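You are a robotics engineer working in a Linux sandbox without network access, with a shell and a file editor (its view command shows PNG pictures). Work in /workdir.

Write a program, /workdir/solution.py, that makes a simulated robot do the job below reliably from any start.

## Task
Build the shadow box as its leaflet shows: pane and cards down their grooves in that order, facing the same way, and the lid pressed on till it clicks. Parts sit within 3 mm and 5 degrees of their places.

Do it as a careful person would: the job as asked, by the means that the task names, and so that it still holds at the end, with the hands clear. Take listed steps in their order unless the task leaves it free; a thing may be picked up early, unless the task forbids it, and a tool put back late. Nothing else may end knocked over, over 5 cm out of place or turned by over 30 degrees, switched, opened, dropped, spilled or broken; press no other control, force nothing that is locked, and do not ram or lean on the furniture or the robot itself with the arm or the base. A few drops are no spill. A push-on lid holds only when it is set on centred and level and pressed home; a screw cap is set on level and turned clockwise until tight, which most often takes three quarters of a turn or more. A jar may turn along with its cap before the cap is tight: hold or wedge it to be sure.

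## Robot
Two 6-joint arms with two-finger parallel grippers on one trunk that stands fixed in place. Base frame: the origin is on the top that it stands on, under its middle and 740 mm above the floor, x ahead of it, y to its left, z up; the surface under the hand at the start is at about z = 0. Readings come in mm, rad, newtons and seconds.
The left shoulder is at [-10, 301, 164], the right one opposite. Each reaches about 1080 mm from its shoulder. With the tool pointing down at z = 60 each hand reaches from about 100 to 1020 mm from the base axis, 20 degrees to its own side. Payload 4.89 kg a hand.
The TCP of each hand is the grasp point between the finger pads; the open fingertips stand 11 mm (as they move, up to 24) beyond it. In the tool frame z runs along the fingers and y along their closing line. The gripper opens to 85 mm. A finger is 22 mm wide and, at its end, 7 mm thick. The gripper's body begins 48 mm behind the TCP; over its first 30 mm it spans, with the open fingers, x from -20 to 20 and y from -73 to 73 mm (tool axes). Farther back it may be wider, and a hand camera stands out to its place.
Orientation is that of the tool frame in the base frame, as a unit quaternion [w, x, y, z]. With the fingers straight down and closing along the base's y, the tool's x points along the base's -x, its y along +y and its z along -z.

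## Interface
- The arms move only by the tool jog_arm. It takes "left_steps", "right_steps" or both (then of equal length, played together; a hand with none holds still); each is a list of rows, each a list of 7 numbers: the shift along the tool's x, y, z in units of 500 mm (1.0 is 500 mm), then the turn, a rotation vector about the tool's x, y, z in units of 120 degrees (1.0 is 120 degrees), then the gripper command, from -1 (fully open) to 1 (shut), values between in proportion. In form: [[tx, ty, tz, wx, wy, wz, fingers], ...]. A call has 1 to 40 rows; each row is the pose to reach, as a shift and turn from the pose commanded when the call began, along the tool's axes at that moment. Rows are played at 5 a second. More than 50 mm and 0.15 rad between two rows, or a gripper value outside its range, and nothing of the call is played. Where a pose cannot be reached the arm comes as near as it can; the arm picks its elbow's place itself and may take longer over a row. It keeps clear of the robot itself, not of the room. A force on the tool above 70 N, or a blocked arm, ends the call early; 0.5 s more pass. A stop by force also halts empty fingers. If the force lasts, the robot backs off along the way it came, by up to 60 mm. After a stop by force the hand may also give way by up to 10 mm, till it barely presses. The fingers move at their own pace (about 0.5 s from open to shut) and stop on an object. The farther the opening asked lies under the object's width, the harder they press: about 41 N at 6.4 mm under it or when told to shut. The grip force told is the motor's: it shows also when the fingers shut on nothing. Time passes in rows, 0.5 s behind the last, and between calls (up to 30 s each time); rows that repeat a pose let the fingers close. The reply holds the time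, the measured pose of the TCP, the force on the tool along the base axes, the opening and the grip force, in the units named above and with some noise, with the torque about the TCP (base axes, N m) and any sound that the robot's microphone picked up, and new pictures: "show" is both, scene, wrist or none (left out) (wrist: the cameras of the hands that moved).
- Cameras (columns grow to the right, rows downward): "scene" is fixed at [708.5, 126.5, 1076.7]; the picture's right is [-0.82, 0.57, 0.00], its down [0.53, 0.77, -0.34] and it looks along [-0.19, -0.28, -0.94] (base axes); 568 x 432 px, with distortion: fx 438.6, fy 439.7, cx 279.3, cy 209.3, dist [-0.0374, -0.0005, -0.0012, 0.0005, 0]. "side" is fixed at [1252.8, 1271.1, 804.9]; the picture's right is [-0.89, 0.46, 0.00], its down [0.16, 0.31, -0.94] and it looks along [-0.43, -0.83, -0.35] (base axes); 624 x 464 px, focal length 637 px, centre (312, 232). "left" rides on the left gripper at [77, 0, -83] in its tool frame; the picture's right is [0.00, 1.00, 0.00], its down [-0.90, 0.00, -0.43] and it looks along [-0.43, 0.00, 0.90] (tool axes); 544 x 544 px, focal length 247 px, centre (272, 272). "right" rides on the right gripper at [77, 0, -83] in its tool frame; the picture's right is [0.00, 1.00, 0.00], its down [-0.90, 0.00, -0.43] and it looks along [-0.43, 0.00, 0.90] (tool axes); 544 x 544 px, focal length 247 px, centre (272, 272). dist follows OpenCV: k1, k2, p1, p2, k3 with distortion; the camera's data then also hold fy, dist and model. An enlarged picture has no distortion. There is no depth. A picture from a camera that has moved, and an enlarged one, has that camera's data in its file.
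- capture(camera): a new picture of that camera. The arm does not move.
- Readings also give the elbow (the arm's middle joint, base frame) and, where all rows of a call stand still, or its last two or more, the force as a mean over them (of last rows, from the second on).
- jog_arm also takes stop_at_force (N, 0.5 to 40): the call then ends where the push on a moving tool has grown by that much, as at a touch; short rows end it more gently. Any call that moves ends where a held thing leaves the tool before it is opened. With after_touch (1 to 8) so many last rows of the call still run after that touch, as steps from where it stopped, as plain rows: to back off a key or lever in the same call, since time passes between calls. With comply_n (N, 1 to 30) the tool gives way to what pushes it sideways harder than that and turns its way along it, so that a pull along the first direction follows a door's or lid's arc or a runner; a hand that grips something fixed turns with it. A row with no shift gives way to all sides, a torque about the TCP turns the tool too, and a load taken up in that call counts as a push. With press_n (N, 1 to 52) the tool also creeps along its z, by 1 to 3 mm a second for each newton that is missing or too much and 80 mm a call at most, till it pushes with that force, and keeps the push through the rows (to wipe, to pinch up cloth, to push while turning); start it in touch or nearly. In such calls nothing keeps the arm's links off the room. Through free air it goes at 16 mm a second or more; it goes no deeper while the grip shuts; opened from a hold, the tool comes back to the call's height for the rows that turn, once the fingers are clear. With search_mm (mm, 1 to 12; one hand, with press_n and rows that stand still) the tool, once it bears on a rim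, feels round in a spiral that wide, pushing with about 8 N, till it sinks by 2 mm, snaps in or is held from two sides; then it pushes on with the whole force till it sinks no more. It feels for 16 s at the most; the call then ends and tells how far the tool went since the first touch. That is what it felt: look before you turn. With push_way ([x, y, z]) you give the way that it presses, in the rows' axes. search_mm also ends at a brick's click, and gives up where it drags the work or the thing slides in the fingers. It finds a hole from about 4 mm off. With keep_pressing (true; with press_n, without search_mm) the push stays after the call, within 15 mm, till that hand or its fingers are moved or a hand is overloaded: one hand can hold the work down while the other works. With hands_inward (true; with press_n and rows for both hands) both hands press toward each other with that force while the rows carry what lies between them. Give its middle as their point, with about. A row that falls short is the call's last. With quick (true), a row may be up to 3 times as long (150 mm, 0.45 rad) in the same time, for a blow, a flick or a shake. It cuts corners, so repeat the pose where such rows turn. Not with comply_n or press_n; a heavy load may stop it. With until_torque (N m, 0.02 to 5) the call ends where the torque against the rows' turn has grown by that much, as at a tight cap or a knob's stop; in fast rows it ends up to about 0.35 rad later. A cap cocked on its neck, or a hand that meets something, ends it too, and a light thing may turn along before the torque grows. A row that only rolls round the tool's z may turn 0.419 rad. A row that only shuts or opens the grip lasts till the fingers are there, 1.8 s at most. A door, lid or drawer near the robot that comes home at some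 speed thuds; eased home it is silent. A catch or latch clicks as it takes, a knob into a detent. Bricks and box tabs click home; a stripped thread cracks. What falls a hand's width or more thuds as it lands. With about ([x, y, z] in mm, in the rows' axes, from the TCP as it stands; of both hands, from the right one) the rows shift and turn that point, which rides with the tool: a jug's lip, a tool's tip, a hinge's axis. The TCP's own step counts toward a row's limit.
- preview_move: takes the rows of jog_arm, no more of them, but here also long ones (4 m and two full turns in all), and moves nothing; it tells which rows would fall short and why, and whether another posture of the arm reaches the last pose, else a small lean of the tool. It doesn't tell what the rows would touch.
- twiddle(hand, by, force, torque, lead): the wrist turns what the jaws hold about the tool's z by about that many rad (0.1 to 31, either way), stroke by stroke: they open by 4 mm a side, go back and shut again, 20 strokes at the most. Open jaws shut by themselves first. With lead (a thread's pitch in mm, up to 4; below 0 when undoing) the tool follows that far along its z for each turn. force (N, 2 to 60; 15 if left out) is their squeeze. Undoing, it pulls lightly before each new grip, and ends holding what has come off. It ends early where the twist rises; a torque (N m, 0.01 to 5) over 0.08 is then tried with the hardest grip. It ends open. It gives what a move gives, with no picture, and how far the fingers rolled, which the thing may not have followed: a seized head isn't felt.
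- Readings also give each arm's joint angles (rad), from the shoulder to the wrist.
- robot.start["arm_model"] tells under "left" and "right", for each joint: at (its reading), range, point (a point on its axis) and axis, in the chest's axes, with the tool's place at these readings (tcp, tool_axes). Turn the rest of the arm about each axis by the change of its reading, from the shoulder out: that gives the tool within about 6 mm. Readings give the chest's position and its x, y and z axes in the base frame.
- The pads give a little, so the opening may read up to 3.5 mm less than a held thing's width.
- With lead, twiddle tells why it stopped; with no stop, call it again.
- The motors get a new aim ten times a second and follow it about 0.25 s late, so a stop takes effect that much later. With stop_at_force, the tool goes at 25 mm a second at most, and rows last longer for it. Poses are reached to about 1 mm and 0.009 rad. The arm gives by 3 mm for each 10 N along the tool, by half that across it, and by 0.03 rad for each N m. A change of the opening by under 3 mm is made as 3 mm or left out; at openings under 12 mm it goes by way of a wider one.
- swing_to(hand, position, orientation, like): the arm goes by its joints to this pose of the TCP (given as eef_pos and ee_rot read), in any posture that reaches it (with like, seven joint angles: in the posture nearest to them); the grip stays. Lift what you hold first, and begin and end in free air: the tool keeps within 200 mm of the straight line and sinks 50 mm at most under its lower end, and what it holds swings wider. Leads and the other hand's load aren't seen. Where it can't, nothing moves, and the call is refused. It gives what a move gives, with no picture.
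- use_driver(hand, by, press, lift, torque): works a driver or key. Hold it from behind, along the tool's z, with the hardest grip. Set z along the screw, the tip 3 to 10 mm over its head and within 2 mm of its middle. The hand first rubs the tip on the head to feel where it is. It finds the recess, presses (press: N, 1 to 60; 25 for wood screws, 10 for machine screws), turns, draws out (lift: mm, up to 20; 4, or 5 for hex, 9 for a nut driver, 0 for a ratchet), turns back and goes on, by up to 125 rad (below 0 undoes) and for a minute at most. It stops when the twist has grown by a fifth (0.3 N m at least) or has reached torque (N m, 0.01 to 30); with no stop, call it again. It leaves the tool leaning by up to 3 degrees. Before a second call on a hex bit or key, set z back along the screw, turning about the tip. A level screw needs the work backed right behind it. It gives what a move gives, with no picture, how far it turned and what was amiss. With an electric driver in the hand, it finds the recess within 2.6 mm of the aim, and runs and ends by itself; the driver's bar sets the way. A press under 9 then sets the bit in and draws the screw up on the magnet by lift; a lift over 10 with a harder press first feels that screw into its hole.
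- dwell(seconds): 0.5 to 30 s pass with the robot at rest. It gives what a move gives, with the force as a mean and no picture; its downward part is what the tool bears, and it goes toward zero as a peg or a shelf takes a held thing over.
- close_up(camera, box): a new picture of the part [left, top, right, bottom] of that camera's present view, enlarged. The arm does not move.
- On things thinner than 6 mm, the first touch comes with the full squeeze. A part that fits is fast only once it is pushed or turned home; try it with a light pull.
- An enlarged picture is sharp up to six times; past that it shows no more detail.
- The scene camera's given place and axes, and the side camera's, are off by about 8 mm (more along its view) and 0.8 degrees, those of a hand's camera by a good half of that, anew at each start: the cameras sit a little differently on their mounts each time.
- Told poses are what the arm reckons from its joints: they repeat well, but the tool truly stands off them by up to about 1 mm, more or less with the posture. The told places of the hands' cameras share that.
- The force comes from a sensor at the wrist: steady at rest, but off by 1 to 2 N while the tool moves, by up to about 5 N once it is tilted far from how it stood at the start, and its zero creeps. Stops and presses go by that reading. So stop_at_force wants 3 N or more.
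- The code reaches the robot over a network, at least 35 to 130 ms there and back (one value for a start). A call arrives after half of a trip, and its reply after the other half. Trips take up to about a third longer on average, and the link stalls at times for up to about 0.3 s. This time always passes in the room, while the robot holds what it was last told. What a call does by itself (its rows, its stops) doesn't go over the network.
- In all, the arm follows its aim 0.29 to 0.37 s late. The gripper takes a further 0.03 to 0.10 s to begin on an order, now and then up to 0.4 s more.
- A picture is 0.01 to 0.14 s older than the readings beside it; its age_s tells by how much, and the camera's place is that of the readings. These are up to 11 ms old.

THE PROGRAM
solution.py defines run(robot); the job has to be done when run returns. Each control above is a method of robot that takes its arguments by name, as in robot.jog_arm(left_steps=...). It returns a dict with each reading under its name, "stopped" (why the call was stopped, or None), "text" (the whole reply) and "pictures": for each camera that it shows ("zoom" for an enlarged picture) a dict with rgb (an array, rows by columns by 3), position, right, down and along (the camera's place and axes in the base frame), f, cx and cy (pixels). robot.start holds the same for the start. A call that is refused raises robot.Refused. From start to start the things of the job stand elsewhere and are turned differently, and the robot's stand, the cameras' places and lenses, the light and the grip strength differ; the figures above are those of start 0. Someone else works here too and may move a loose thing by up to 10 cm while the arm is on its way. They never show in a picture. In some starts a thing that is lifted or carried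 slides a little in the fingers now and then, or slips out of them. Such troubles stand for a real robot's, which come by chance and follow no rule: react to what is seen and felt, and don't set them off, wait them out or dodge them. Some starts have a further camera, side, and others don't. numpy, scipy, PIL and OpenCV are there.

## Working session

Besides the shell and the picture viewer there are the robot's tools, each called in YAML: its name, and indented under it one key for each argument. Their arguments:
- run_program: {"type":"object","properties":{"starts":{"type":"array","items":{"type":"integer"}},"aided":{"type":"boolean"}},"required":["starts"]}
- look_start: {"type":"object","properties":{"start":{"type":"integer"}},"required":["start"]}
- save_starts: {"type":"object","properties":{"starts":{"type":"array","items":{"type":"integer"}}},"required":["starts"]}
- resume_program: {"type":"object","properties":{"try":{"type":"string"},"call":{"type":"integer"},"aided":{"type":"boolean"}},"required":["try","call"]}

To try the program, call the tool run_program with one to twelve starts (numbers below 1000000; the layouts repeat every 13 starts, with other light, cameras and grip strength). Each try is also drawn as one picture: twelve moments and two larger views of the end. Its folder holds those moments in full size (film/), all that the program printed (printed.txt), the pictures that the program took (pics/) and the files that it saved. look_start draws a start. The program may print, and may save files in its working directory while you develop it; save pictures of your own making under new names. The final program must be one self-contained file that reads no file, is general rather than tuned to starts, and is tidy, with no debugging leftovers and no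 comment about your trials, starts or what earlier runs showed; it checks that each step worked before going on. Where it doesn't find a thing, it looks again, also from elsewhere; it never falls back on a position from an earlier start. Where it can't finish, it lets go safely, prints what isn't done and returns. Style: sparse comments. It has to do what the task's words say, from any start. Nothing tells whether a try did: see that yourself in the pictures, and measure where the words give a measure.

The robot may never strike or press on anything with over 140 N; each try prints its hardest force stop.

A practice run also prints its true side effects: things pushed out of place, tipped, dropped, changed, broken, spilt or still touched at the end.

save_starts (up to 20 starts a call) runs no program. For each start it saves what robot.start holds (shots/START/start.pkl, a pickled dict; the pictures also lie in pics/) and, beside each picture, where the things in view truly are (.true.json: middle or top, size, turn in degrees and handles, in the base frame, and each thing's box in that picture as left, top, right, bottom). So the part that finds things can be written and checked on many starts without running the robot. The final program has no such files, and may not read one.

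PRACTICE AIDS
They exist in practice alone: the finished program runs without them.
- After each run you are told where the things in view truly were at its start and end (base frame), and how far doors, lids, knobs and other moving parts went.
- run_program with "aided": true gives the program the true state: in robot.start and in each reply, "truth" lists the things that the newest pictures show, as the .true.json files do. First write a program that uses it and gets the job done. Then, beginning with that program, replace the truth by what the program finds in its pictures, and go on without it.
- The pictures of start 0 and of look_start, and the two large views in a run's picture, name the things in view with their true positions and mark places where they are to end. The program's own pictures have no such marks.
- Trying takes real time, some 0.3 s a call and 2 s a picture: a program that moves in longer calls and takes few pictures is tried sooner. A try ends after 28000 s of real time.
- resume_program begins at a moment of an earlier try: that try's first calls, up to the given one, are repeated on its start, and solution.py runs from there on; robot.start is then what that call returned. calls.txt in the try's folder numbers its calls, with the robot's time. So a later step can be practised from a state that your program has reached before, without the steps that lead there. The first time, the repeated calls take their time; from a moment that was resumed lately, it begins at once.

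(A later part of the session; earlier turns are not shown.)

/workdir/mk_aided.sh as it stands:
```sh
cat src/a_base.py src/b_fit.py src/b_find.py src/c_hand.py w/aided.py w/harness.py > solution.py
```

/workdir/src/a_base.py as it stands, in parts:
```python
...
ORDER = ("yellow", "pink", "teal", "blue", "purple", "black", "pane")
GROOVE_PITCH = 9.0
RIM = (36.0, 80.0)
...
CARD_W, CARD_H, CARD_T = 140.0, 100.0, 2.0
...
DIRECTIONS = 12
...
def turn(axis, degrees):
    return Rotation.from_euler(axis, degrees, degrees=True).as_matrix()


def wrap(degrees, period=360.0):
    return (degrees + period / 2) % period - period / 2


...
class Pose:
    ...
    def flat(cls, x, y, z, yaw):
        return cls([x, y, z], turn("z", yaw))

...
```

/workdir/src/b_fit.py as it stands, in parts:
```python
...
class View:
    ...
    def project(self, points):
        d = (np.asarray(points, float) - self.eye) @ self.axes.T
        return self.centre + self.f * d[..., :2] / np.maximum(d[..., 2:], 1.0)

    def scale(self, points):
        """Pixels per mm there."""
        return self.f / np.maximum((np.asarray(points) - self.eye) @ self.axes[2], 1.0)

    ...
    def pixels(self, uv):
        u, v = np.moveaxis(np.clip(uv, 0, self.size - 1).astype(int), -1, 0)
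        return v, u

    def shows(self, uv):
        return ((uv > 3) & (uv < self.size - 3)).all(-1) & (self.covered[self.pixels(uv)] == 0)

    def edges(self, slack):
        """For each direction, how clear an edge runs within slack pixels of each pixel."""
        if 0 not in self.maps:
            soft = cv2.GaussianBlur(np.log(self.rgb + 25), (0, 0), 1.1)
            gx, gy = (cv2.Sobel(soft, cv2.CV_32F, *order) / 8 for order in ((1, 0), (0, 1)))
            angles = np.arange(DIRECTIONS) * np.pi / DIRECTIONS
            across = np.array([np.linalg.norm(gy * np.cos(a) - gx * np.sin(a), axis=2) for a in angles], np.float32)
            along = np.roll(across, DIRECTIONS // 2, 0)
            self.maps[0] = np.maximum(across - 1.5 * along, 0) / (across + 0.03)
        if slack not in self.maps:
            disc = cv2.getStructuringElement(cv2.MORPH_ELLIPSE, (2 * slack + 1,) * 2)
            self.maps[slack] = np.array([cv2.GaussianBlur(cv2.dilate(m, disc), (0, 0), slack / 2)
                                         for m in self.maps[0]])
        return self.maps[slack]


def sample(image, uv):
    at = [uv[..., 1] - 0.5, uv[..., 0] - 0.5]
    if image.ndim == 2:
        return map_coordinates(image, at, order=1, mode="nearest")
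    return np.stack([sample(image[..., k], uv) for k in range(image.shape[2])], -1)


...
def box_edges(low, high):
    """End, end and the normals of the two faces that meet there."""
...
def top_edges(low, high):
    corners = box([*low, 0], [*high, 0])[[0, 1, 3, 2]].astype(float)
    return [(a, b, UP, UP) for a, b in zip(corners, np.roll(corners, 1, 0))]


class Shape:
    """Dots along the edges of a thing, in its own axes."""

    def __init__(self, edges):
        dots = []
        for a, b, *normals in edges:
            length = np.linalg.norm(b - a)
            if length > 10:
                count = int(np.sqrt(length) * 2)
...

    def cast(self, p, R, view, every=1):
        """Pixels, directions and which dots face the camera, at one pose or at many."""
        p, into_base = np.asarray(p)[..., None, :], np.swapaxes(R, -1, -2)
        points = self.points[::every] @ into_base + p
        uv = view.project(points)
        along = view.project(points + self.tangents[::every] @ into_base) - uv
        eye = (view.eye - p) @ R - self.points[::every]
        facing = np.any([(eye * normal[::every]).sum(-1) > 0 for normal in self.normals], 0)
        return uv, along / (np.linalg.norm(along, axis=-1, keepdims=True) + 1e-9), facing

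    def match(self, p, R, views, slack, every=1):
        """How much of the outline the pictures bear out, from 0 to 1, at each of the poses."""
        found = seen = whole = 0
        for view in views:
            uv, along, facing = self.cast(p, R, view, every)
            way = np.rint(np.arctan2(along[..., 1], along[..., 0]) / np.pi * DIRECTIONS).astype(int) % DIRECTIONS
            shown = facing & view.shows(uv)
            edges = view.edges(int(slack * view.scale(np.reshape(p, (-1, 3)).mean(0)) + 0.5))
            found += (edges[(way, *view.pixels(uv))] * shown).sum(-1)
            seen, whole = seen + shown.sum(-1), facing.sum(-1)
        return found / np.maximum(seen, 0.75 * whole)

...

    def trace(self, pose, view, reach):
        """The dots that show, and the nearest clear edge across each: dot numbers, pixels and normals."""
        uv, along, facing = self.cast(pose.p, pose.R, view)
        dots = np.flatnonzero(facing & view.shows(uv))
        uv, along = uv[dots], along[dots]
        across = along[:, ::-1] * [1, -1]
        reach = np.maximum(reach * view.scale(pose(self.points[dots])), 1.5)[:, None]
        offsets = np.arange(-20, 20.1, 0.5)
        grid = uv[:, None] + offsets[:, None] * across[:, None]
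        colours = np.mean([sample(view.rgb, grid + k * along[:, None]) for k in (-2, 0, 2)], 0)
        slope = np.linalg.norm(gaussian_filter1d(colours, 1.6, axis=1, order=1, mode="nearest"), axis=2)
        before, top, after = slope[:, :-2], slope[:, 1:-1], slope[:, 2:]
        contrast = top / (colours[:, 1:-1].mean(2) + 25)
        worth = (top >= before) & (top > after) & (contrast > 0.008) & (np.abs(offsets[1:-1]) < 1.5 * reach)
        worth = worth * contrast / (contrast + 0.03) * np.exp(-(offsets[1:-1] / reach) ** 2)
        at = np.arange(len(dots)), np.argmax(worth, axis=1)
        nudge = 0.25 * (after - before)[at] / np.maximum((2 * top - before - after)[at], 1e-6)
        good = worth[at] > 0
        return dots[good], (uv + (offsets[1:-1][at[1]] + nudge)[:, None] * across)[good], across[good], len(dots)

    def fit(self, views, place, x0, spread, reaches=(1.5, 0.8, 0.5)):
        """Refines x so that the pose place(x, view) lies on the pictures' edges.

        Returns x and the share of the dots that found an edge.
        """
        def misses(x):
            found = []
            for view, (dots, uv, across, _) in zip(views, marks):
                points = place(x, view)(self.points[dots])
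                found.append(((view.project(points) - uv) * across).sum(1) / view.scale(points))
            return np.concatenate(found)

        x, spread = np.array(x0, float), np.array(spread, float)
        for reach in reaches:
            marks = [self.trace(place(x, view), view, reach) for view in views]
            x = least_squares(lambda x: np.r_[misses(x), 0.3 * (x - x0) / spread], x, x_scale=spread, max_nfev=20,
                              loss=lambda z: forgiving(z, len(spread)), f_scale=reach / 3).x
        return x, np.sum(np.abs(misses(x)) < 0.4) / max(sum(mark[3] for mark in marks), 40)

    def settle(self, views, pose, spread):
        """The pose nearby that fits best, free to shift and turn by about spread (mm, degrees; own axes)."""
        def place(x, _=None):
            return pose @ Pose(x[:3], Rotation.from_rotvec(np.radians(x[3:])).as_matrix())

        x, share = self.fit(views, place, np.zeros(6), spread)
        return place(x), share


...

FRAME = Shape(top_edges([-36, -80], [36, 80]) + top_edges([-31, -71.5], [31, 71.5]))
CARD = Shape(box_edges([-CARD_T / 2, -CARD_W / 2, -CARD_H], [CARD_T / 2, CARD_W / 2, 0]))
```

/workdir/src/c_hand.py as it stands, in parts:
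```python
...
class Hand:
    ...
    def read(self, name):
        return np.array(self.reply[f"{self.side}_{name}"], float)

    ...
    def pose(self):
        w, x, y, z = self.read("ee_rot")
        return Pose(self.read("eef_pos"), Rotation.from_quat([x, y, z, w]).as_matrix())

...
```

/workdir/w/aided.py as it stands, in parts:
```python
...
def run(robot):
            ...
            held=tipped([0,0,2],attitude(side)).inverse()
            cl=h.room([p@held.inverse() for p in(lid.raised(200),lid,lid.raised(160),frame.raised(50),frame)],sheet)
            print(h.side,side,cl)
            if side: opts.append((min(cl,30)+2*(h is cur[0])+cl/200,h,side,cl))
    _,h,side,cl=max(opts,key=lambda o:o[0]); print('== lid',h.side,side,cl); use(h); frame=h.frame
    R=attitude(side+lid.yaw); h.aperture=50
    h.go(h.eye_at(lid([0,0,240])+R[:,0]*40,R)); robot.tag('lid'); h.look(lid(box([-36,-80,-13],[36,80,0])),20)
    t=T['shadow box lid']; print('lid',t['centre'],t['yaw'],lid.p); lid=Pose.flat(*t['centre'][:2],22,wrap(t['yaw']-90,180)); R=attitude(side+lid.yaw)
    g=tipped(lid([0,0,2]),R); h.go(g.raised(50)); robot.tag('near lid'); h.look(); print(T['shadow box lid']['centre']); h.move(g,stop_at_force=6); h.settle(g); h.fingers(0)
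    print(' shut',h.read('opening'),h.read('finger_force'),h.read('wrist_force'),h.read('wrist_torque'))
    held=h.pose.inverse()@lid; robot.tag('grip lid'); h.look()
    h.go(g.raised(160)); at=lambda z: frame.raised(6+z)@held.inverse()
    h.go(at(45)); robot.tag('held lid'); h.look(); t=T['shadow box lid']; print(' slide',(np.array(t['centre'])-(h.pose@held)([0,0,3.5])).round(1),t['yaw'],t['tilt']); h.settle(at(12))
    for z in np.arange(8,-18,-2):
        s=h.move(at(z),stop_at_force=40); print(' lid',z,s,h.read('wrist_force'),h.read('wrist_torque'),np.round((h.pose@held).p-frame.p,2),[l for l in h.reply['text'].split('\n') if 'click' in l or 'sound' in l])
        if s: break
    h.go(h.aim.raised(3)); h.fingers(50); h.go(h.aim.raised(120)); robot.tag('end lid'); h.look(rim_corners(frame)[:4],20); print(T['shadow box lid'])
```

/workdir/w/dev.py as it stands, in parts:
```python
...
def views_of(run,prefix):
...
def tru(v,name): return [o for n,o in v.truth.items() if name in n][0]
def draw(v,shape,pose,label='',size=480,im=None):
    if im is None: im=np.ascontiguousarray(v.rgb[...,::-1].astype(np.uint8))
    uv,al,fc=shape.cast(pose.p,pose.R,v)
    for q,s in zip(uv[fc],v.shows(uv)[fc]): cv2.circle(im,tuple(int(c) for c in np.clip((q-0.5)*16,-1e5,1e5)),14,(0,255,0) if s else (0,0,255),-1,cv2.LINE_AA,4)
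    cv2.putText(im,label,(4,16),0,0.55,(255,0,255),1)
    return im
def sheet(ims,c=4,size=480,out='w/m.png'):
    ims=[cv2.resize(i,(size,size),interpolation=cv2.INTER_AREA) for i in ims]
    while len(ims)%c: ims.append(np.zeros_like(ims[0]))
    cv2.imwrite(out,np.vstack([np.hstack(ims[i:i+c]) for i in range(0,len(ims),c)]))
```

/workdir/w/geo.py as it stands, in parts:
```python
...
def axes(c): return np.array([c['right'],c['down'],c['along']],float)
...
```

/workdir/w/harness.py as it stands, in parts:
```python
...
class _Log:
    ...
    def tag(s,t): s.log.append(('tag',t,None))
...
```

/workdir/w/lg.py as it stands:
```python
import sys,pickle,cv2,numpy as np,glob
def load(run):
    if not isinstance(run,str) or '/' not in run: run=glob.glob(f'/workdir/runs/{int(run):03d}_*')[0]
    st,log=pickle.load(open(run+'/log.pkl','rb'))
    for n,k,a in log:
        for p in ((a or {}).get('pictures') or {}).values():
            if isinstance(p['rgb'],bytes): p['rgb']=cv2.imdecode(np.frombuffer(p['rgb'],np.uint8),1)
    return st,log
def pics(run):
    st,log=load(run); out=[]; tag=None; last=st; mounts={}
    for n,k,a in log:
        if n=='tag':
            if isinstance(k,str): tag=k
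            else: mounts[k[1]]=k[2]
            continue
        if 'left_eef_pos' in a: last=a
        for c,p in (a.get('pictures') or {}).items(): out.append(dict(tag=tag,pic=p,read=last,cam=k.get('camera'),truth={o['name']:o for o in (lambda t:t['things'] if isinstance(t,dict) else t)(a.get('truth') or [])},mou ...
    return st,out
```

View /workdir/w/m2.png

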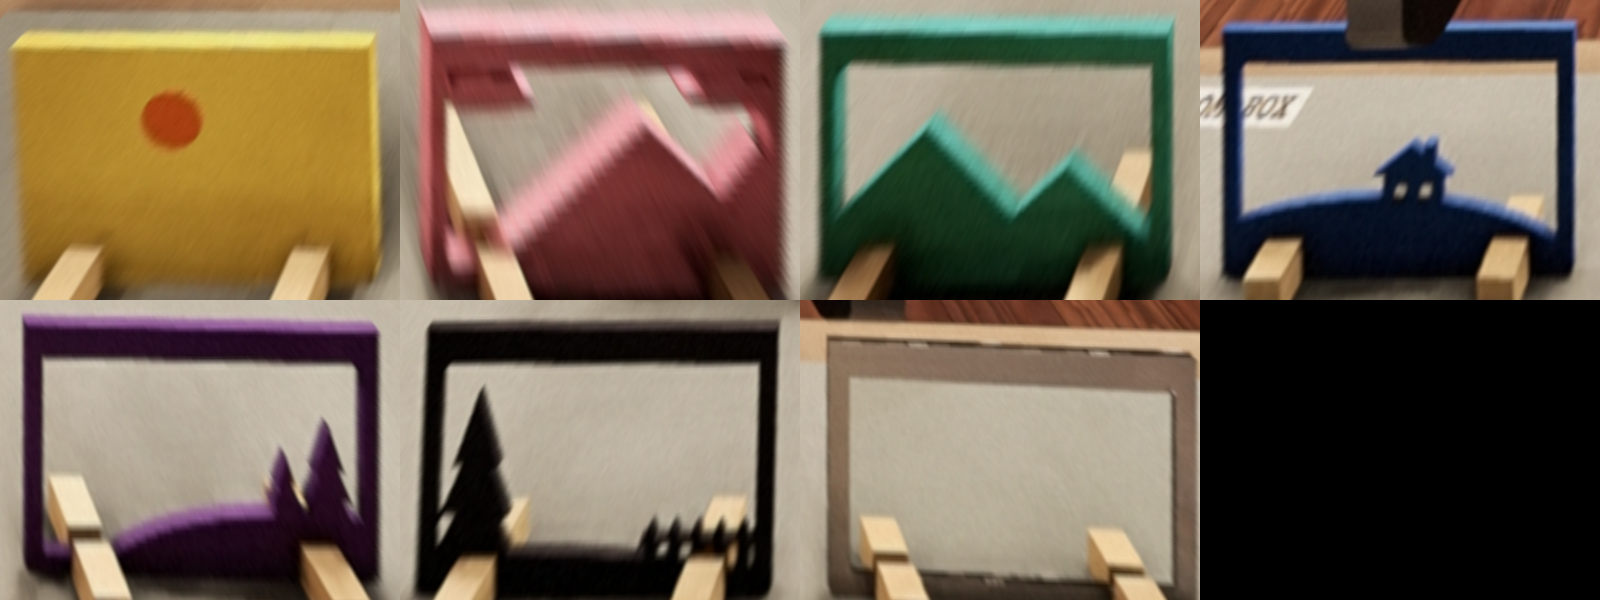

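```bash
cd /workdir && python3 - <<'E'
s=open('src/b_fit.py').read()
s=s.replace('''    def edges(self, slack):''','''    def likeness(self, colour):
        """How much each pixel looks like the colour, judged against the grey board."""
        if colour not in self.maps:
            soft = cv2.GaussianBlur(self.rgb, (0, 0), 1) + 3
            tint = np.log(soft[::4, ::4, [0, 2]] / soft[::4, ::4, [1]])
            grey = soft[::4, ::4][(np.abs(tint).max(2) < 0.24) & (soft[::4, ::4, 1] > 70)]
            board = np.median(grey, axis=0) if len(grey) > 200 else np.full(3, 170)
            hue, rich, light = cv2.split(cv2.cvtColor((soft / board).astype(np.float32), cv2.COLOR_RGB2HSV))
            if colour in HUES:
                middle, width = HUES[colour]
                like = ramp(np.abs(wrap(hue - middle)), width + 4, width - 4) * ramp(rich, 0.17, 0.3)
                like *= ramp(light * rich, 0.04, 0.09)
            elif colour == "black":
                like = ramp(light, 0.5, 0.3) * ramp(light * rich, 0.13, 0.07)
            else:
                like = ramp(light, 0.2, 0.35) * ramp(rich, 0.4, 0.25)
            self.maps[colour] = like
        return self.maps[colour]

    def edges(self, slack):''')
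s=s.replace('''def sample(image, uv):''','''def ramp(value, zero, one):
    return np.clip((value - zero) / (one - zero), 0, 1)


def sample(image, uv):''')
old=s[s.index('class Shape:'):s.index('    def cast(')]
s=s.replace(old,'''def outline(corners, count):
    """Points spread along a closed polygon."""
    corners = np.array(corners, float)
    shares = (np.arange(count)[:, None, None] + 0.5) / count
    return (corners + shares * (np.roll(corners, 1, 0) - corners)).reshape(-1, 3)


class Shape:
    """Dots along the edges of a thing, and spots that have its colour, in its own axes."""

    def __init__(self, edges, colour, spots, leans=(0,)):
        self.colour, self.spots, self.leans = colour, spots, leans
        dots = []
        for a, b, *normals in edges:
            length = np.linalg.norm(b - a)
            if length > 10:
                count = int(np.sqrt(length) * 2)
                dots += [(a + (k + 0.5) / count * (b - a), (b - a) / length, *normals) for k in range(count)]
        self.points, self.tangents, *self.normals = np.array(dots).transpose(1, 0, 2)

''')
old=s[s.index('    def match('):s.index('    def trace(')]
s=s.replace(old,'''    def coloured(self, p, R, views):
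        found = seen = 0
        for view in views:
            uv = view.project(self.spots @ R.T + np.asarray(p)[..., None, :])
            shown = view.shows(uv)
            found, seen = found + (view.likeness(self.colour)[view.pixels(uv)] * shown).sum(-1), seen + shown.sum(-1)
        return found / np.maximum(seen, 0.6 * len(self.spots))

    def outlined(self, p, R, views, slack, every=1):
        found = seen = whole = 0
        for view in views:
            uv, along, facing = self.cast(p, R, view, every)
            way = np.rint(np.arctan2(along[..., 1], along[..., 0]) / np.pi * DIRECTIONS).astype(int) % DIRECTIONS
            shown = facing & view.shows(uv)
            edges = view.edges(int(slack * view.scale(np.reshape(p, (-1, 3)).mean(0)) + 0.5))
            found = found + (edges[(way, *view.pixels(uv))] * shown).sum(-1)
            seen, whole = seen + shown.sum(-1), facing.sum(-1)
        return found / np.maximum(seen, 0.75 * whole)

    def match(self, pose, views):
        """How well the pictures bear a pose out, from 0 to 1."""
        return self.outlined(pose.p, pose.R, views, 0.3) * self.coloured(pose.p, pose.R, views)

    def search(self, views, about, spans, step, keep=1):
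        """The best poses on a level grid round a pose. spans: x and y in mm, yaw in degrees."""
        steps = (step, step, 0.9 * step)
        x, y, yaws = (size * np.arange(-(span // size), span // size + 1) for span, size in zip(spans, steps))
        places = about.p + np.array([(a, b, 0) for a in x for b in y])
        turns = [turn("z", about.yaw + yaw) @ turn("y", lean) for yaw in yaws for lean in self.leans]
        scores = np.array([self.coloured(places, R, views) for R in turns])
        likely = scores > 0.5 * scores.max()
        for score, tried, R in zip(scores, likely, turns):
            score[~tried] = 0
            if tried.any():
                score[tried] = np.sqrt(score[tried]) * self.outlined(places[tried], R, views, 0.6 * step, 2)
        best, left = [], scores.max(0)
        for _ in range(keep):
            k = np.argmax(left)
            best.append(Pose(places[k], turns[np.argmax(scores[:, k])]))
            left[(np.abs(places - places[k]) < 2.5 * step).all(1)] = -1
        return best

''')
old=s[s.index('FRAME = Shape'):]
s=s.replace(old,'''def rectangle(x, y):
    return [[-x, -y, 0], [-x, y, 0], [x, y, 0], [x, -y, 0]]


def card_shape(colour):
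    edges = list(box_edges([-CARD_T / 2, -CARD_W / 2, -CARD_H], [CARD_T / 2, CARD_W / 2, 0]))
    border = outline([[0, -67, -6], [0, 67, -6], [0, 67, -95], [0, -67, -95]], 8)
    return Shape(edges, colour, border, leans=(-2, 0, 2))


FRAME = Shape(top_edges([-36, -80], [36, 80]) + top_edges([-31, -71.5], [31, 71.5]), "wood",
              outline(rectangle(33.5, 76), 8))
CARDS = {colour: card_shape(colour) for colour in ORDER}
''')
open('src/b_fit.py','w').write(s)
s=open('src/a_base.py').read()
s=s.replace('GROOVE_PITCH =','''HUES = dict(wood=(26, 15), yellow=(54, 13), pink=(342, 22), teal=(168, 25), blue=(222, 22), purple=(280, 28))
GROOVE_PITCH =''')
open('src/a_base.py','w').write(s)
E
cat > w/t14.py <<'E'
exec(open('w/dev.py').read())
ims=[]
for run in ('008_start2','008_start10','008_start0'):
    for v in views_of(run,'card'):
        name=v.tag.split()[1]; t=tru(v,name); T=Pose.flat(*t['centre'][:2],108.7,t['yaw']-90); t0=time.time(); C=CARDS[name]
        r=[C.settle([v],g,(3,3,1,.01,2,2)) for g in C.search([v],T@Pose.flat(4,-5,0,1),(14,14,3),1.5,3)]
        f,sh=max(r,key=lambda r:C.match(r[0],[v]))
        print(run,v.tag,v.hand.side,(f([0,0,-50])-T([0,0,-50])),round(f.yaw-T.yaw,2),'lean',round(np.degrees(f.R[0,2]),1),t['tilt'],round(sh,2),C.coloured(f.p,f.R,[v]).round(2),[round(C.match(a,[v]),2) for a,b in r],round(time.time()-t0,2))
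        if name in('pane','yellow','black'): ims.append(draw(v,C,f,run+name))
sheet(ims,5,400)
for run in ('008_start2','008_start10','008_start0'):
  A=list(views_of(run,'column'))
  for vs in (A[:2],A[2:]):
    for name in ORDER:
        v=vs[0]; t=tru(v,name); T=Pose.flat(*t['centre'][:2],108.7,t['yaw']-90); t0=time.time(); C=CARDS[name]
        r=[C.settle(vs,g,(3,3,4,.01,2,2)) for g in C.search(vs,Pose.flat(470,tru(v,'box frame')['centre'][1],109,0),(180,360,4),4,4)]
        f,sh=max(r,key=lambda r:C.match(r[0],vs))
        print(run,name,(f([0,0,-50])-T([0,0,-50])),round(sh,2),C.coloured(f.p,f.R,vs).round(2),[(round(float(C.match(a,vs)),2),int(np.linalg.norm(a.p-T.p))) for a,b in r],round(time.time()-t0,2))
E
python3 w/t14.py | sed 's/np.float64//g'
```

```text
008_start2 card yellow left [-2.42 -2.28 -0.58] 0.74 lean 2.0 2 0.66 0.8 [(0.53), (0.48), (0.42)] 0.3
008_start2 card pink left [-0.92 -0.28  0.29] -0.25 lean 0.1 0 0.95 0.86 [(0.59), (0.4), (0.39)] 0.22
008_start2 card teal left [-0.68 -1.51 -0.3 ] -0.21 lean -2.3 0 0.67 0.91 [(0.64), (0.48), (0.54)] 0.23
008_start2 card blue left [ 0.7  -6.28 -0.1 ] -0.31 lean -1.9 0 0.64 0.92 [(0.61), (0.63), (0.67)] 0.24
008_start2 card purple left [-0.6  -1.03  0.19] -0.22 lean 1.8 2 0.93 0.94 [(0.7), (0.43), (0.46)] 0.23
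008_start2 card black left [-0.43 -0.59 -0.28] -0.3 lean 1.9 2 0.95 0.97 [(0.79), (0.44), (0.53)] 0.22
008_start2 card pane left [-1.05 -0.81  0.09] -0.18 lean 2.3 2 0.87 0.95 [(0.54), (0.44), (0.47)] 0.3
008_start10 card yellow right [ 0.14 -0.22 -0.15] -0.14 lean 1.7 2 0.95 0.82 [(0.6), (0.5), (0.42)] 0.21
008_start10 card pink right [ 0.87 -0.62  0.04] 1.04 lean 2.4 0 0.52 0.97 [(0.56), (0.37), (0.45)] 0.23
008_start10 card teal right [-0.29  0.02 -0.06] -0.12 lean 0.0 0 0.95 0.94 [(0.68), (0.49), (0.37)] 0.22
008_start10 card blue right [-0.19 -0.22 -0.91] -0.11 lean 0.1 0 0.93 0.94 [(0.72), (0.46), (0.45)] 0.22
008_start10 card purple left [-0.38  0.13 -0.34] -0.37 lean 1.7 2 0.94 0.91 [(0.66), (0.41), (0.44)] 0.22
008_start10 card black left [ 0.32  0.06 -0.54] -0.38 lean 0.1 0 0.92 0.88 [(0.68), (0.48), (0.44)] 0.22
008_start10 card pane left [-0.78  0.57 -0.38] -0.26 lean 1.8 2 0.72 0.94 [(0.56), (0.43), (0.46)] 0.31
008_start0 card yellow left [ 0.22 -0.33  0.46] -0.58 lean 1.6 2 0.95 0.78 [(0.58), (0.53), (0.55)] 0.21
008_start0 card pink left [-1.03  0.23  0.25] -0.61 lean 1.4 0 0.77 0.7 [(0.48), (0.4), (0.44)] 0.23
008_start0 card teal left [-0.07  0.44  0.31] -0.62 lean -0.1 0 0.94 0.97 [(0.7), (0.48), (0.36)] 0.23
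008_start0 card blue right [-0.68  0.03 -0.23] -0.61 lean -0.0 0 0.93 0.94 [(0.75), (0.55), (0.65)] 0.22
008_start0 card purple right [-1.16  0.05 -0.19] -0.53 lean 1.9 2 0.88 0.94 [(0.65), (0.53), (0.55)] 0.23
008_start0 card black right [-0.22  0.27 -0.58] -0.61 lean 1.7 2 0.94 0.88 [(0.69), (0.63), (0.56)] 0.21
008_start0 card pane left [0.26 0.69 0.03] -0.58 lean 2.0 2 0.85 0.95 [(0.59), (0.48), (0.45)] 0.3
008_start2 yellow [  3.93 -13.03   0.28] 0.49 0.31 [(0.15, 5), (0.13, 11), (0.16, 13), (0.12, 22)] 1.23
008_start2 pink [-1.19 -2.   -4.32] 0.7 0.91 [(0.71, 5), (0.35, 9), (0.36, 13), (0.32, 25)] 0.96
008_start2 teal [ 2.05 -4.18 -1.23] 0.67 0.81 [(0.63, 4), (0.3, 6), (0.34, 18), (0.17, 17)] 1.02
008_start2 blue [-0.12 -1.06 -0.56] 0.5 0.9 [(0.67, 1), (0.3, 16), (0.19, 22), (0.19, 102)] 1.08
008_start2 purple [ 0.75 -0.92 -0.67] 0.62 0.89 [(0.73, 1), (0.39, 15), (0.23, 12), (0.25, 41)] 0.99
008_start2 black [ 4.82 -8.02 -3.93] 0.49 0.94 [(0.56, 10), (0.45, 7), (0.29, 18), (0.23, 19)] 1.05
008_start2 pane [ 2.91  0.28 -1.16] 0.63 0.97 [(0.57, 2), (0.45, 9), (0.29, 102), (0.48, 442)] 4.91
008_start2 yellow [-0.52 -1.53  2.53] 0.6 0.68 [(0.5, 3), (0.29, 17), (0.24, 10), (0.23, 19)] 1.27
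008_start2 pink [-1.1  -0.88 -0.22] 0.38 0.97 [(0.53, 1), (0.33, 8), (0.3, 11), (0.21, 24)] 0.95
008_start2 teal [ 0.33 -1.35 -0.89] 0.63 0.8 [(0.6, 2), (0.47, 14), (0.48, 46), (0.47, 33)] 1.03
008_start2 blue [ 3.1  -5.89 -2.51] 0.62 0.97 [(0.74, 6), (0.63, 4), (0.4, 16), (0.18, 25)] 1.01
008_start2 purple [-0.18  1.69 -0.16] 0.8 0.93 [(0.73, 2), (0.52, 12), (0.56, 32), (0.54, 9)] 1.07
008_start2 black [-0.61  2.04 -2.24] 0.63 0.8 [(0.65, 3), (0.57, 7), (0.38, 22), (0.47, 12)] 0.95
008_start2 pane [ 0.77  0.62 -0.84] 0.71 0.94 [(0.65, 1), (0.5, 450), (0.57, 489), (0.58, 501)] 5.36
008_start10 yellow [0.45 6.58 5.15] 0.76 0.51 [(0.36, 8), (0.19, 11), (0.23, 10), (0.1, 22)] 1.21
008_start10 pink [-1.66 -3.26 -2.17] 0.64 0.89 [(0.66, 4), (0.43, 7), (0.28, 16), (0.24, 31)] 1.01
008_start10 teal [ 2.62 -0.67 -0.67] 0.58 0.81 [(0.62, 1), (0.27, 14), (0.18, 28), (0.2, 9)] 1.06
008_start10 blue [ 0.6   1.09 -0.41] 0.66 0.82 [(0.56, 1), (0.25, 12), (0.15, 46), (0.13, 27)] 1.01
008_start10 purple [-0.09  1.15 -4.26] 0.77 0.8 [(0.64, 4), (0.31, 11), (0.2, 11), (0.17, 31)] 0.94
008_start10 black [ 3.25 -1.34 -1.37] 0.5 0.93 [(0.76, 5), (0.47, 7), (0.22, 21), (0.19, 18)] 0.91
008_start10 pane [-266.83 -459.45    0.51] 0.49 0.95 [(0.55, 10), (0.77, 531), (0.74, 541), (0.66, 520)] 4.42
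008_start10 yellow [ 1.16  0.34 -0.6 ] 0.94 0.7 [(0.49, 2), (0.34, 6), (0.27, 19), (0.18, 17)] 1.18
008_start10 pink [-1.49 -1.25  1.8 ] 0.62 0.96 [(0.65, 2), (0.34, 12), (0.37, 14), (0.31, 21)] 0.95
008_start10 teal [ 0.64 -0.17 -0.97] 0.74 0.97 [(0.69, 1), (0.45, 19), (0.45, 27), (0.4, 7)] 0.96
008_start10 blue [ 0.48  2.14 -1.04] 0.78 0.88 [(0.67, 2), (0.35, 12), (0.31, 15), (0.22, 17)] 0.93
008_start10 purple [-1.9   0.64 -0.59] 0.48 0.61 [(0.46, 1), (0.41, 10), (0.42, 19), (0.44, 29)] 0.9
008_start10 black [ 0.9   5.   -0.51] 0.66 0.74 [(0.58, 5), (0.37, 12), (0.32, 21), (0.3, 20)] 0.91
008_start10 pane [-1.32  0.37 -1.49] 0.86 0.97 [(0.6, 1), (0.51, 448), (0.33, 102), (0.48, 433)] 5.59
008_start0 yellow [-1.42  0.69 -4.21] 0.5 0.24 [(0.17, 4), (0.16, 10), (0.13, 9), (0.07, 139)] 1.11
008_start0 pink [0.95 2.85 1.3 ] 0.45 0.9 [(0.64, 3), (0.33, 11), (0.34, 13), (0.2, 25)] 0.91
008_start0 teal [ 1.02 -1.41 -0.89] 0.62 0.86 [(0.67, 1), (0.34, 14), (0.27, 7), (0.2, 25)] 0.94
008_start0 blue [-1.31 -0.47  0.37] 0.65 0.81 [(0.56, 1), (0.26, 10), (0.1, 62), (0.04, 21)] 0.9
008_start0 purple [ 0.74 -0.49  1.34] 0.6 0.91 [(0.73, 1), (0.27, 14), (0.24, 11), (0.14, 21)] 0.91
008_start0 black [ 1.15 -2.28  0.41] 0.57 0.94 [(0.63, 3), (0.41, 8), (0.21, 20), (0.26, 6)] 0.9
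008_start0 pane [-268.46 -436.85   -1.53] 0.47 0.93 [(0.61, 502), (0.8, 513), (0.52, 488), (0.44, 451)] 4.52
008_start0 yellow [-4.22 -1.24 -2.67] 0.44 0.71 [(0.38, 3), (0.29, 10), (0.31, 11), (0.25, 21)] 1.2
008_start0 pink [ 0.72  1.29 -4.68] 0.5 0.91 [(0.51, 5), (0.31, 13), (0.29, 12), (0.25, 26)] 0.97
008_start0 teal [-1.04  1.9  -6.96] 0.67 0.88 [(0.65, 7), (0.61, 5), (0.58, 13), (0.42, 28)] 0.94
008_start0 blue [ 1.31 -3.98 -0.48] 0.57 1.0 [(0.72, 4), (0.62, 4), (0.34, 16), (0.16, 21)] 0.94
008_start0 purple [ 0.68  2.8  -1.95] 0.66 0.88 [(0.71, 3), (0.51, 28), (0.59, 16), (0.5, 41)] 0.95
008_start0 black [-0.92 -0.47 -0.23] 0.48 0.76 [(0.64, 1), (0.37, 13), (0.41, 13), (0.32, 24)] 0.93
008_start0 pane [ 1.36 -0.39  0.63] 0.88 0.97 [(0.66, 2), (0.5, 456), (0.51, 13), (0.54, 433)] 5.44
```

```bash
cd /workdir && python3 - <<'E'
s=open('src/b_fit.py').read()
old=s[s.index('    def trace('):s.index('    def fit(')]
s=s.replace('''    def settle(self, views, pose, spread):
        """The pose nearby that fits best, free to shift and turn by about spread (mm, degrees; own axes)."""
        def place(x, _=None):
            return pose @ Pose(x[:3], Rotation.from_rotvec(np.radians(x[3:])).as_matrix())

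        x, share = self.fit(views, place, np.zeros(6), spread)
        return place(x), share
''','''    def settle(self, views, pose):
        """The pose nearby that fits best, and the share of the outline that does."""
        def place(x, _=None):
            return pose @ Pose(x[:3], Rotation.from_rotvec(np.radians(x[3:])).as_matrix())

        x, share = self.fit(views, place, np.zeros(6), (3, 3, 1.5, 0.01, 0.01 + max(self.leans), 2))
        return place(x), share

    def find(self, views, about, spans, step):
        """The best pose within spans of about, and how sure it is, from 0 to 1."""
        found = []
        for rough in self.search(views, about, spans, step, keep=2):
            if step > 2:
                rough, = self.search(views, rough, (1.6 * step,) * 3, 1.5)
            for start in self.search(views, rough, (2.5, 2.5, 1), 0.5, keep=3):
                pose, share = self.settle(views, start)
                found.append((pose, share * np.sqrt(self.coloured(pose.p, pose.R, views))))
        return max(found, key=lambda pair: pair[1])
''')
s=s.replace("leans=(-2, 0, 2)","leans=(-1.8, 0, 1.8)")
s+='''LID = Shape([*box_edges([-36, -80, -6], [36, 80, 0]), *top_edges([-26, 12], [26, 64]), *top_edges([-26, -64], [26, -12])],
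            "wood", outline(rectangle(31, 72), 8))
'''
open('src/b_fit.py','w').write(s)
s=open('src/a_base.py').read()
s=s.replace('wood=(26, 15), yellow=(54, 13)','wood=(26, 15), yellow=(52, 14)')
open('src/a_base.py','w').write(s)
E
cat > w/t14.py <<'E'
exec(open('w/dev.py').read())
ims=[]
for run in ('008_start2','008_start10','008_start0'):
    for v in views_of(run,'card'):
        name=v.tag.split()[1]; t=tru(v,name); T=Pose.flat(*t['centre'][:2],108.7,t['yaw']-90); t0=time.time(); C=CARDS[name]
        f,sh=C.find([v],T@Pose.flat(4,-5,0,1),(14,14,3),1.5)
        print(run,v.tag,v.hand.side,(f([0,0,-50])-T([0,0,-50])),round(f.yaw-T.yaw,2),'lean',round(np.degrees(f.R[0,2]),1),t['tilt'],round(sh,2),C.coloured(f.p,f.R,[v]).round(2),round(time.time()-t0,2))
        if name in('pane','yellow','black'): ims.append(draw(v,C,f,run+name))
    for v in list(views_of(run,'lid'))+list(views_of(run,'near lid'))+list(views_of(run,'over')):
        t=tru(v,'box lid'); T=Pose.flat(*t['centre'][:2],22,t['yaw']-90); t0=time.time()
        f,sh=LID.find([v],T@Pose.flat(4,-5,0,1),(14,14,6),1.5) if 'lid' in v.tag else LID.find([v],Pose.flat(500,0,22,0),(200,300,90),5)
        print(run,v.tag,f.p-T.p,wrap(f.yaw-T.yaw,180),sh,round(time.time()-t0,2))
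        if 'lid' in v.tag: ims.append(draw(v,LID,f,run))
sheet(ims,5,400)
for run in ('008_start2','008_start10','008_start0'):
  A=list(views_of(run,'column'))
  for v in(A[0],A[2]):
    t=tru(v,'yellow'); T=Pose.flat(*t['centre'][:2],108.7,t['yaw']-90)
    c=sample(v.rgb,v.project(T([[0,y,z] for y in(-50,0,50) for z in(-20,-50,-70)]))); b=np.median(v.rgb.reshape(-1,3),0)
    print(cv2.cvtColor((c/b).astype(np.float32)[None],cv2.COLOR_RGB2HSV)[0,:,0])
  t=tru(v,'box frame'); T=Pose.flat(*t['centre'][:2],130,0); v=next(views_of(run,'cal'))
  c=sample(v.rgb,v.project(T(FRAME.spots)));b=np.median(v.rgb.reshape(-1,3),0); print('wood',np.percentile(cv2.cvtColor((c/b).astype(np.float32)[None],cv2.COLOR_RGB2HSV)[0,:,0],[5,50,95]))
E
python3 w/t14.py | sed 's/np.float64//g'
```

```text
008_start2 card yellow left [-0.91 -0.54  0.76] -0.24 lean 1.9 2 0.91 0.93 0.45
008_start2 card pink left [-0.9  -0.27  0.39] -0.25 lean 0.1 0 0.88 0.86 0.35
008_start2 card teal left [-0.91 -0.83  0.12] -0.27 lean 0.1 0 0.91 0.97 0.37
008_start2 card blue left [-1.   -0.97 -0.22] -0.3 lean 0.1 0 0.9 0.91 0.36
008_start2 card purple left [-0.59 -1.03  0.25] -0.22 lean 1.8 2 0.9 0.94 0.34
008_start2 card black left [-0.42 -0.61 -0.36] -0.31 lean 1.9 2 0.93 0.97 0.36
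008_start2 card pane left [-0.68 -0.69  0.39] -0.11 lean 2.0 2 0.84 0.95 0.46
008_start2 over [ 0.59 -1.51 -1.9 ] -0.3276970490745157 0.5089738069036271 2.93
008_start2 over [ 0.03 -1.38 -1.71] -0.2113003389541177 0.6028588653624563 2.54
008_start10 card yellow right [ 0.12 -0.19 -0.3 ] -0.15 lean 1.7 2 0.94 0.95 0.3
008_start10 card pink right [ 0.42 -0.34 -0.87] -0.16 lean -0.1 0 0.86 0.82 0.34
008_start10 card teal right [-0.29  0.03 -0.12] -0.12 lean 0.0 0 0.92 0.94 0.35
008_start10 card blue right [-0.25 -0.15 -1.45] -0.13 lean 0.1 0 0.9 0.94 0.32
008_start10 card purple left [-0.41  0.18 -0.55] -0.38 lean 1.7 2 0.9 0.91 0.3
008_start10 card black left [ 0.3   0.04 -0.73] -0.37 lean 0.0 0 0.87 0.88 0.36
008_start10 card pane left [-0.8   0.46 -1.48] -0.21 lean 1.6 2 0.76 0.95 0.45
008_start10 lid [-0.21 -0.18 -1.93] -0.20409844046344006 0.8259415856749465 0.42
008_start10 near lid [-0.67 -0.2  -1.86] -0.08281741434466028 0.7933661743799639 0.46
008_start10 over [-11.03   0.47  -1.86] -0.5035654756914028 0.4382817012432203 2.64
008_start10 over [-0.08  0.54 -3.23] -0.16492904975945066 0.7067857573320903 2.91
008_start0 card yellow left [ 0.25 -0.3   0.68] -0.59 lean 1.6 2 0.92 0.94 0.33
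008_start0 card pink left [ 0.2  -0.22  0.4 ] -0.62 lean 0.1 0 0.82 0.77 0.35
008_start0 card teal left [-0.06  0.45  0.43] -0.62 lean -0.1 0 0.92 0.97 0.39
008_start0 card blue right [-0.7   0.02 -0.32] -0.6 lean -0.0 0 0.9 0.94 0.36
008_start0 card purple right [-1.13  0.04 -0.19] -0.51 lean 1.8 2 0.92 0.94 0.31
008_start0 card black right [-0.27  0.19 -0.94] -0.6 lean 1.7 2 0.88 0.89 0.31
008_start0 card pane left [ 0.25  0.71 -0.05] -0.6 lean 2.0 2 0.84 0.95 0.44
008_start0 lid [ 0.34  0.03 -0.55] 0.28426863647950995 0.31818814228302733 0.4
008_start0 near lid [0.82 0.29 0.07] 0.08700148124319185 0.3254211812352023 0.43
008_start0 over [ 0.94 -0.98 -2.32] 0.1421602976516283 0.48248813505123883 2.66
008_start0 over [ 0.31 -0.48 -1.51] 0.32500611932289303 0.49736916083060684 2.43
[34.87 35.39 36.22 35.51 35.83 36.   36.51 36.36 36.9 ]
[51.59 50.94 48.01 50.37 49.19 47.27 46.8  46.32 44.09]
wood [25.64 32.62 37.73]
[36.77 37.24 37.31 37.96 39.09 37.91 39.75 39.36 36.95]
[51.01 51.85 50.47 52.74 53.85 50.39 51.11 51.4  49.36]
wood [28.69 37.32 43.8 ]
[35.51 36.09 36.12 36.04 36.2  37.15 36.98 37.27 37.54]
[52.17 50.86 46.91 48.78 48.34 45.14 45.74 45.12 42.85]
wood [26.79 33.95 38.91]
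```

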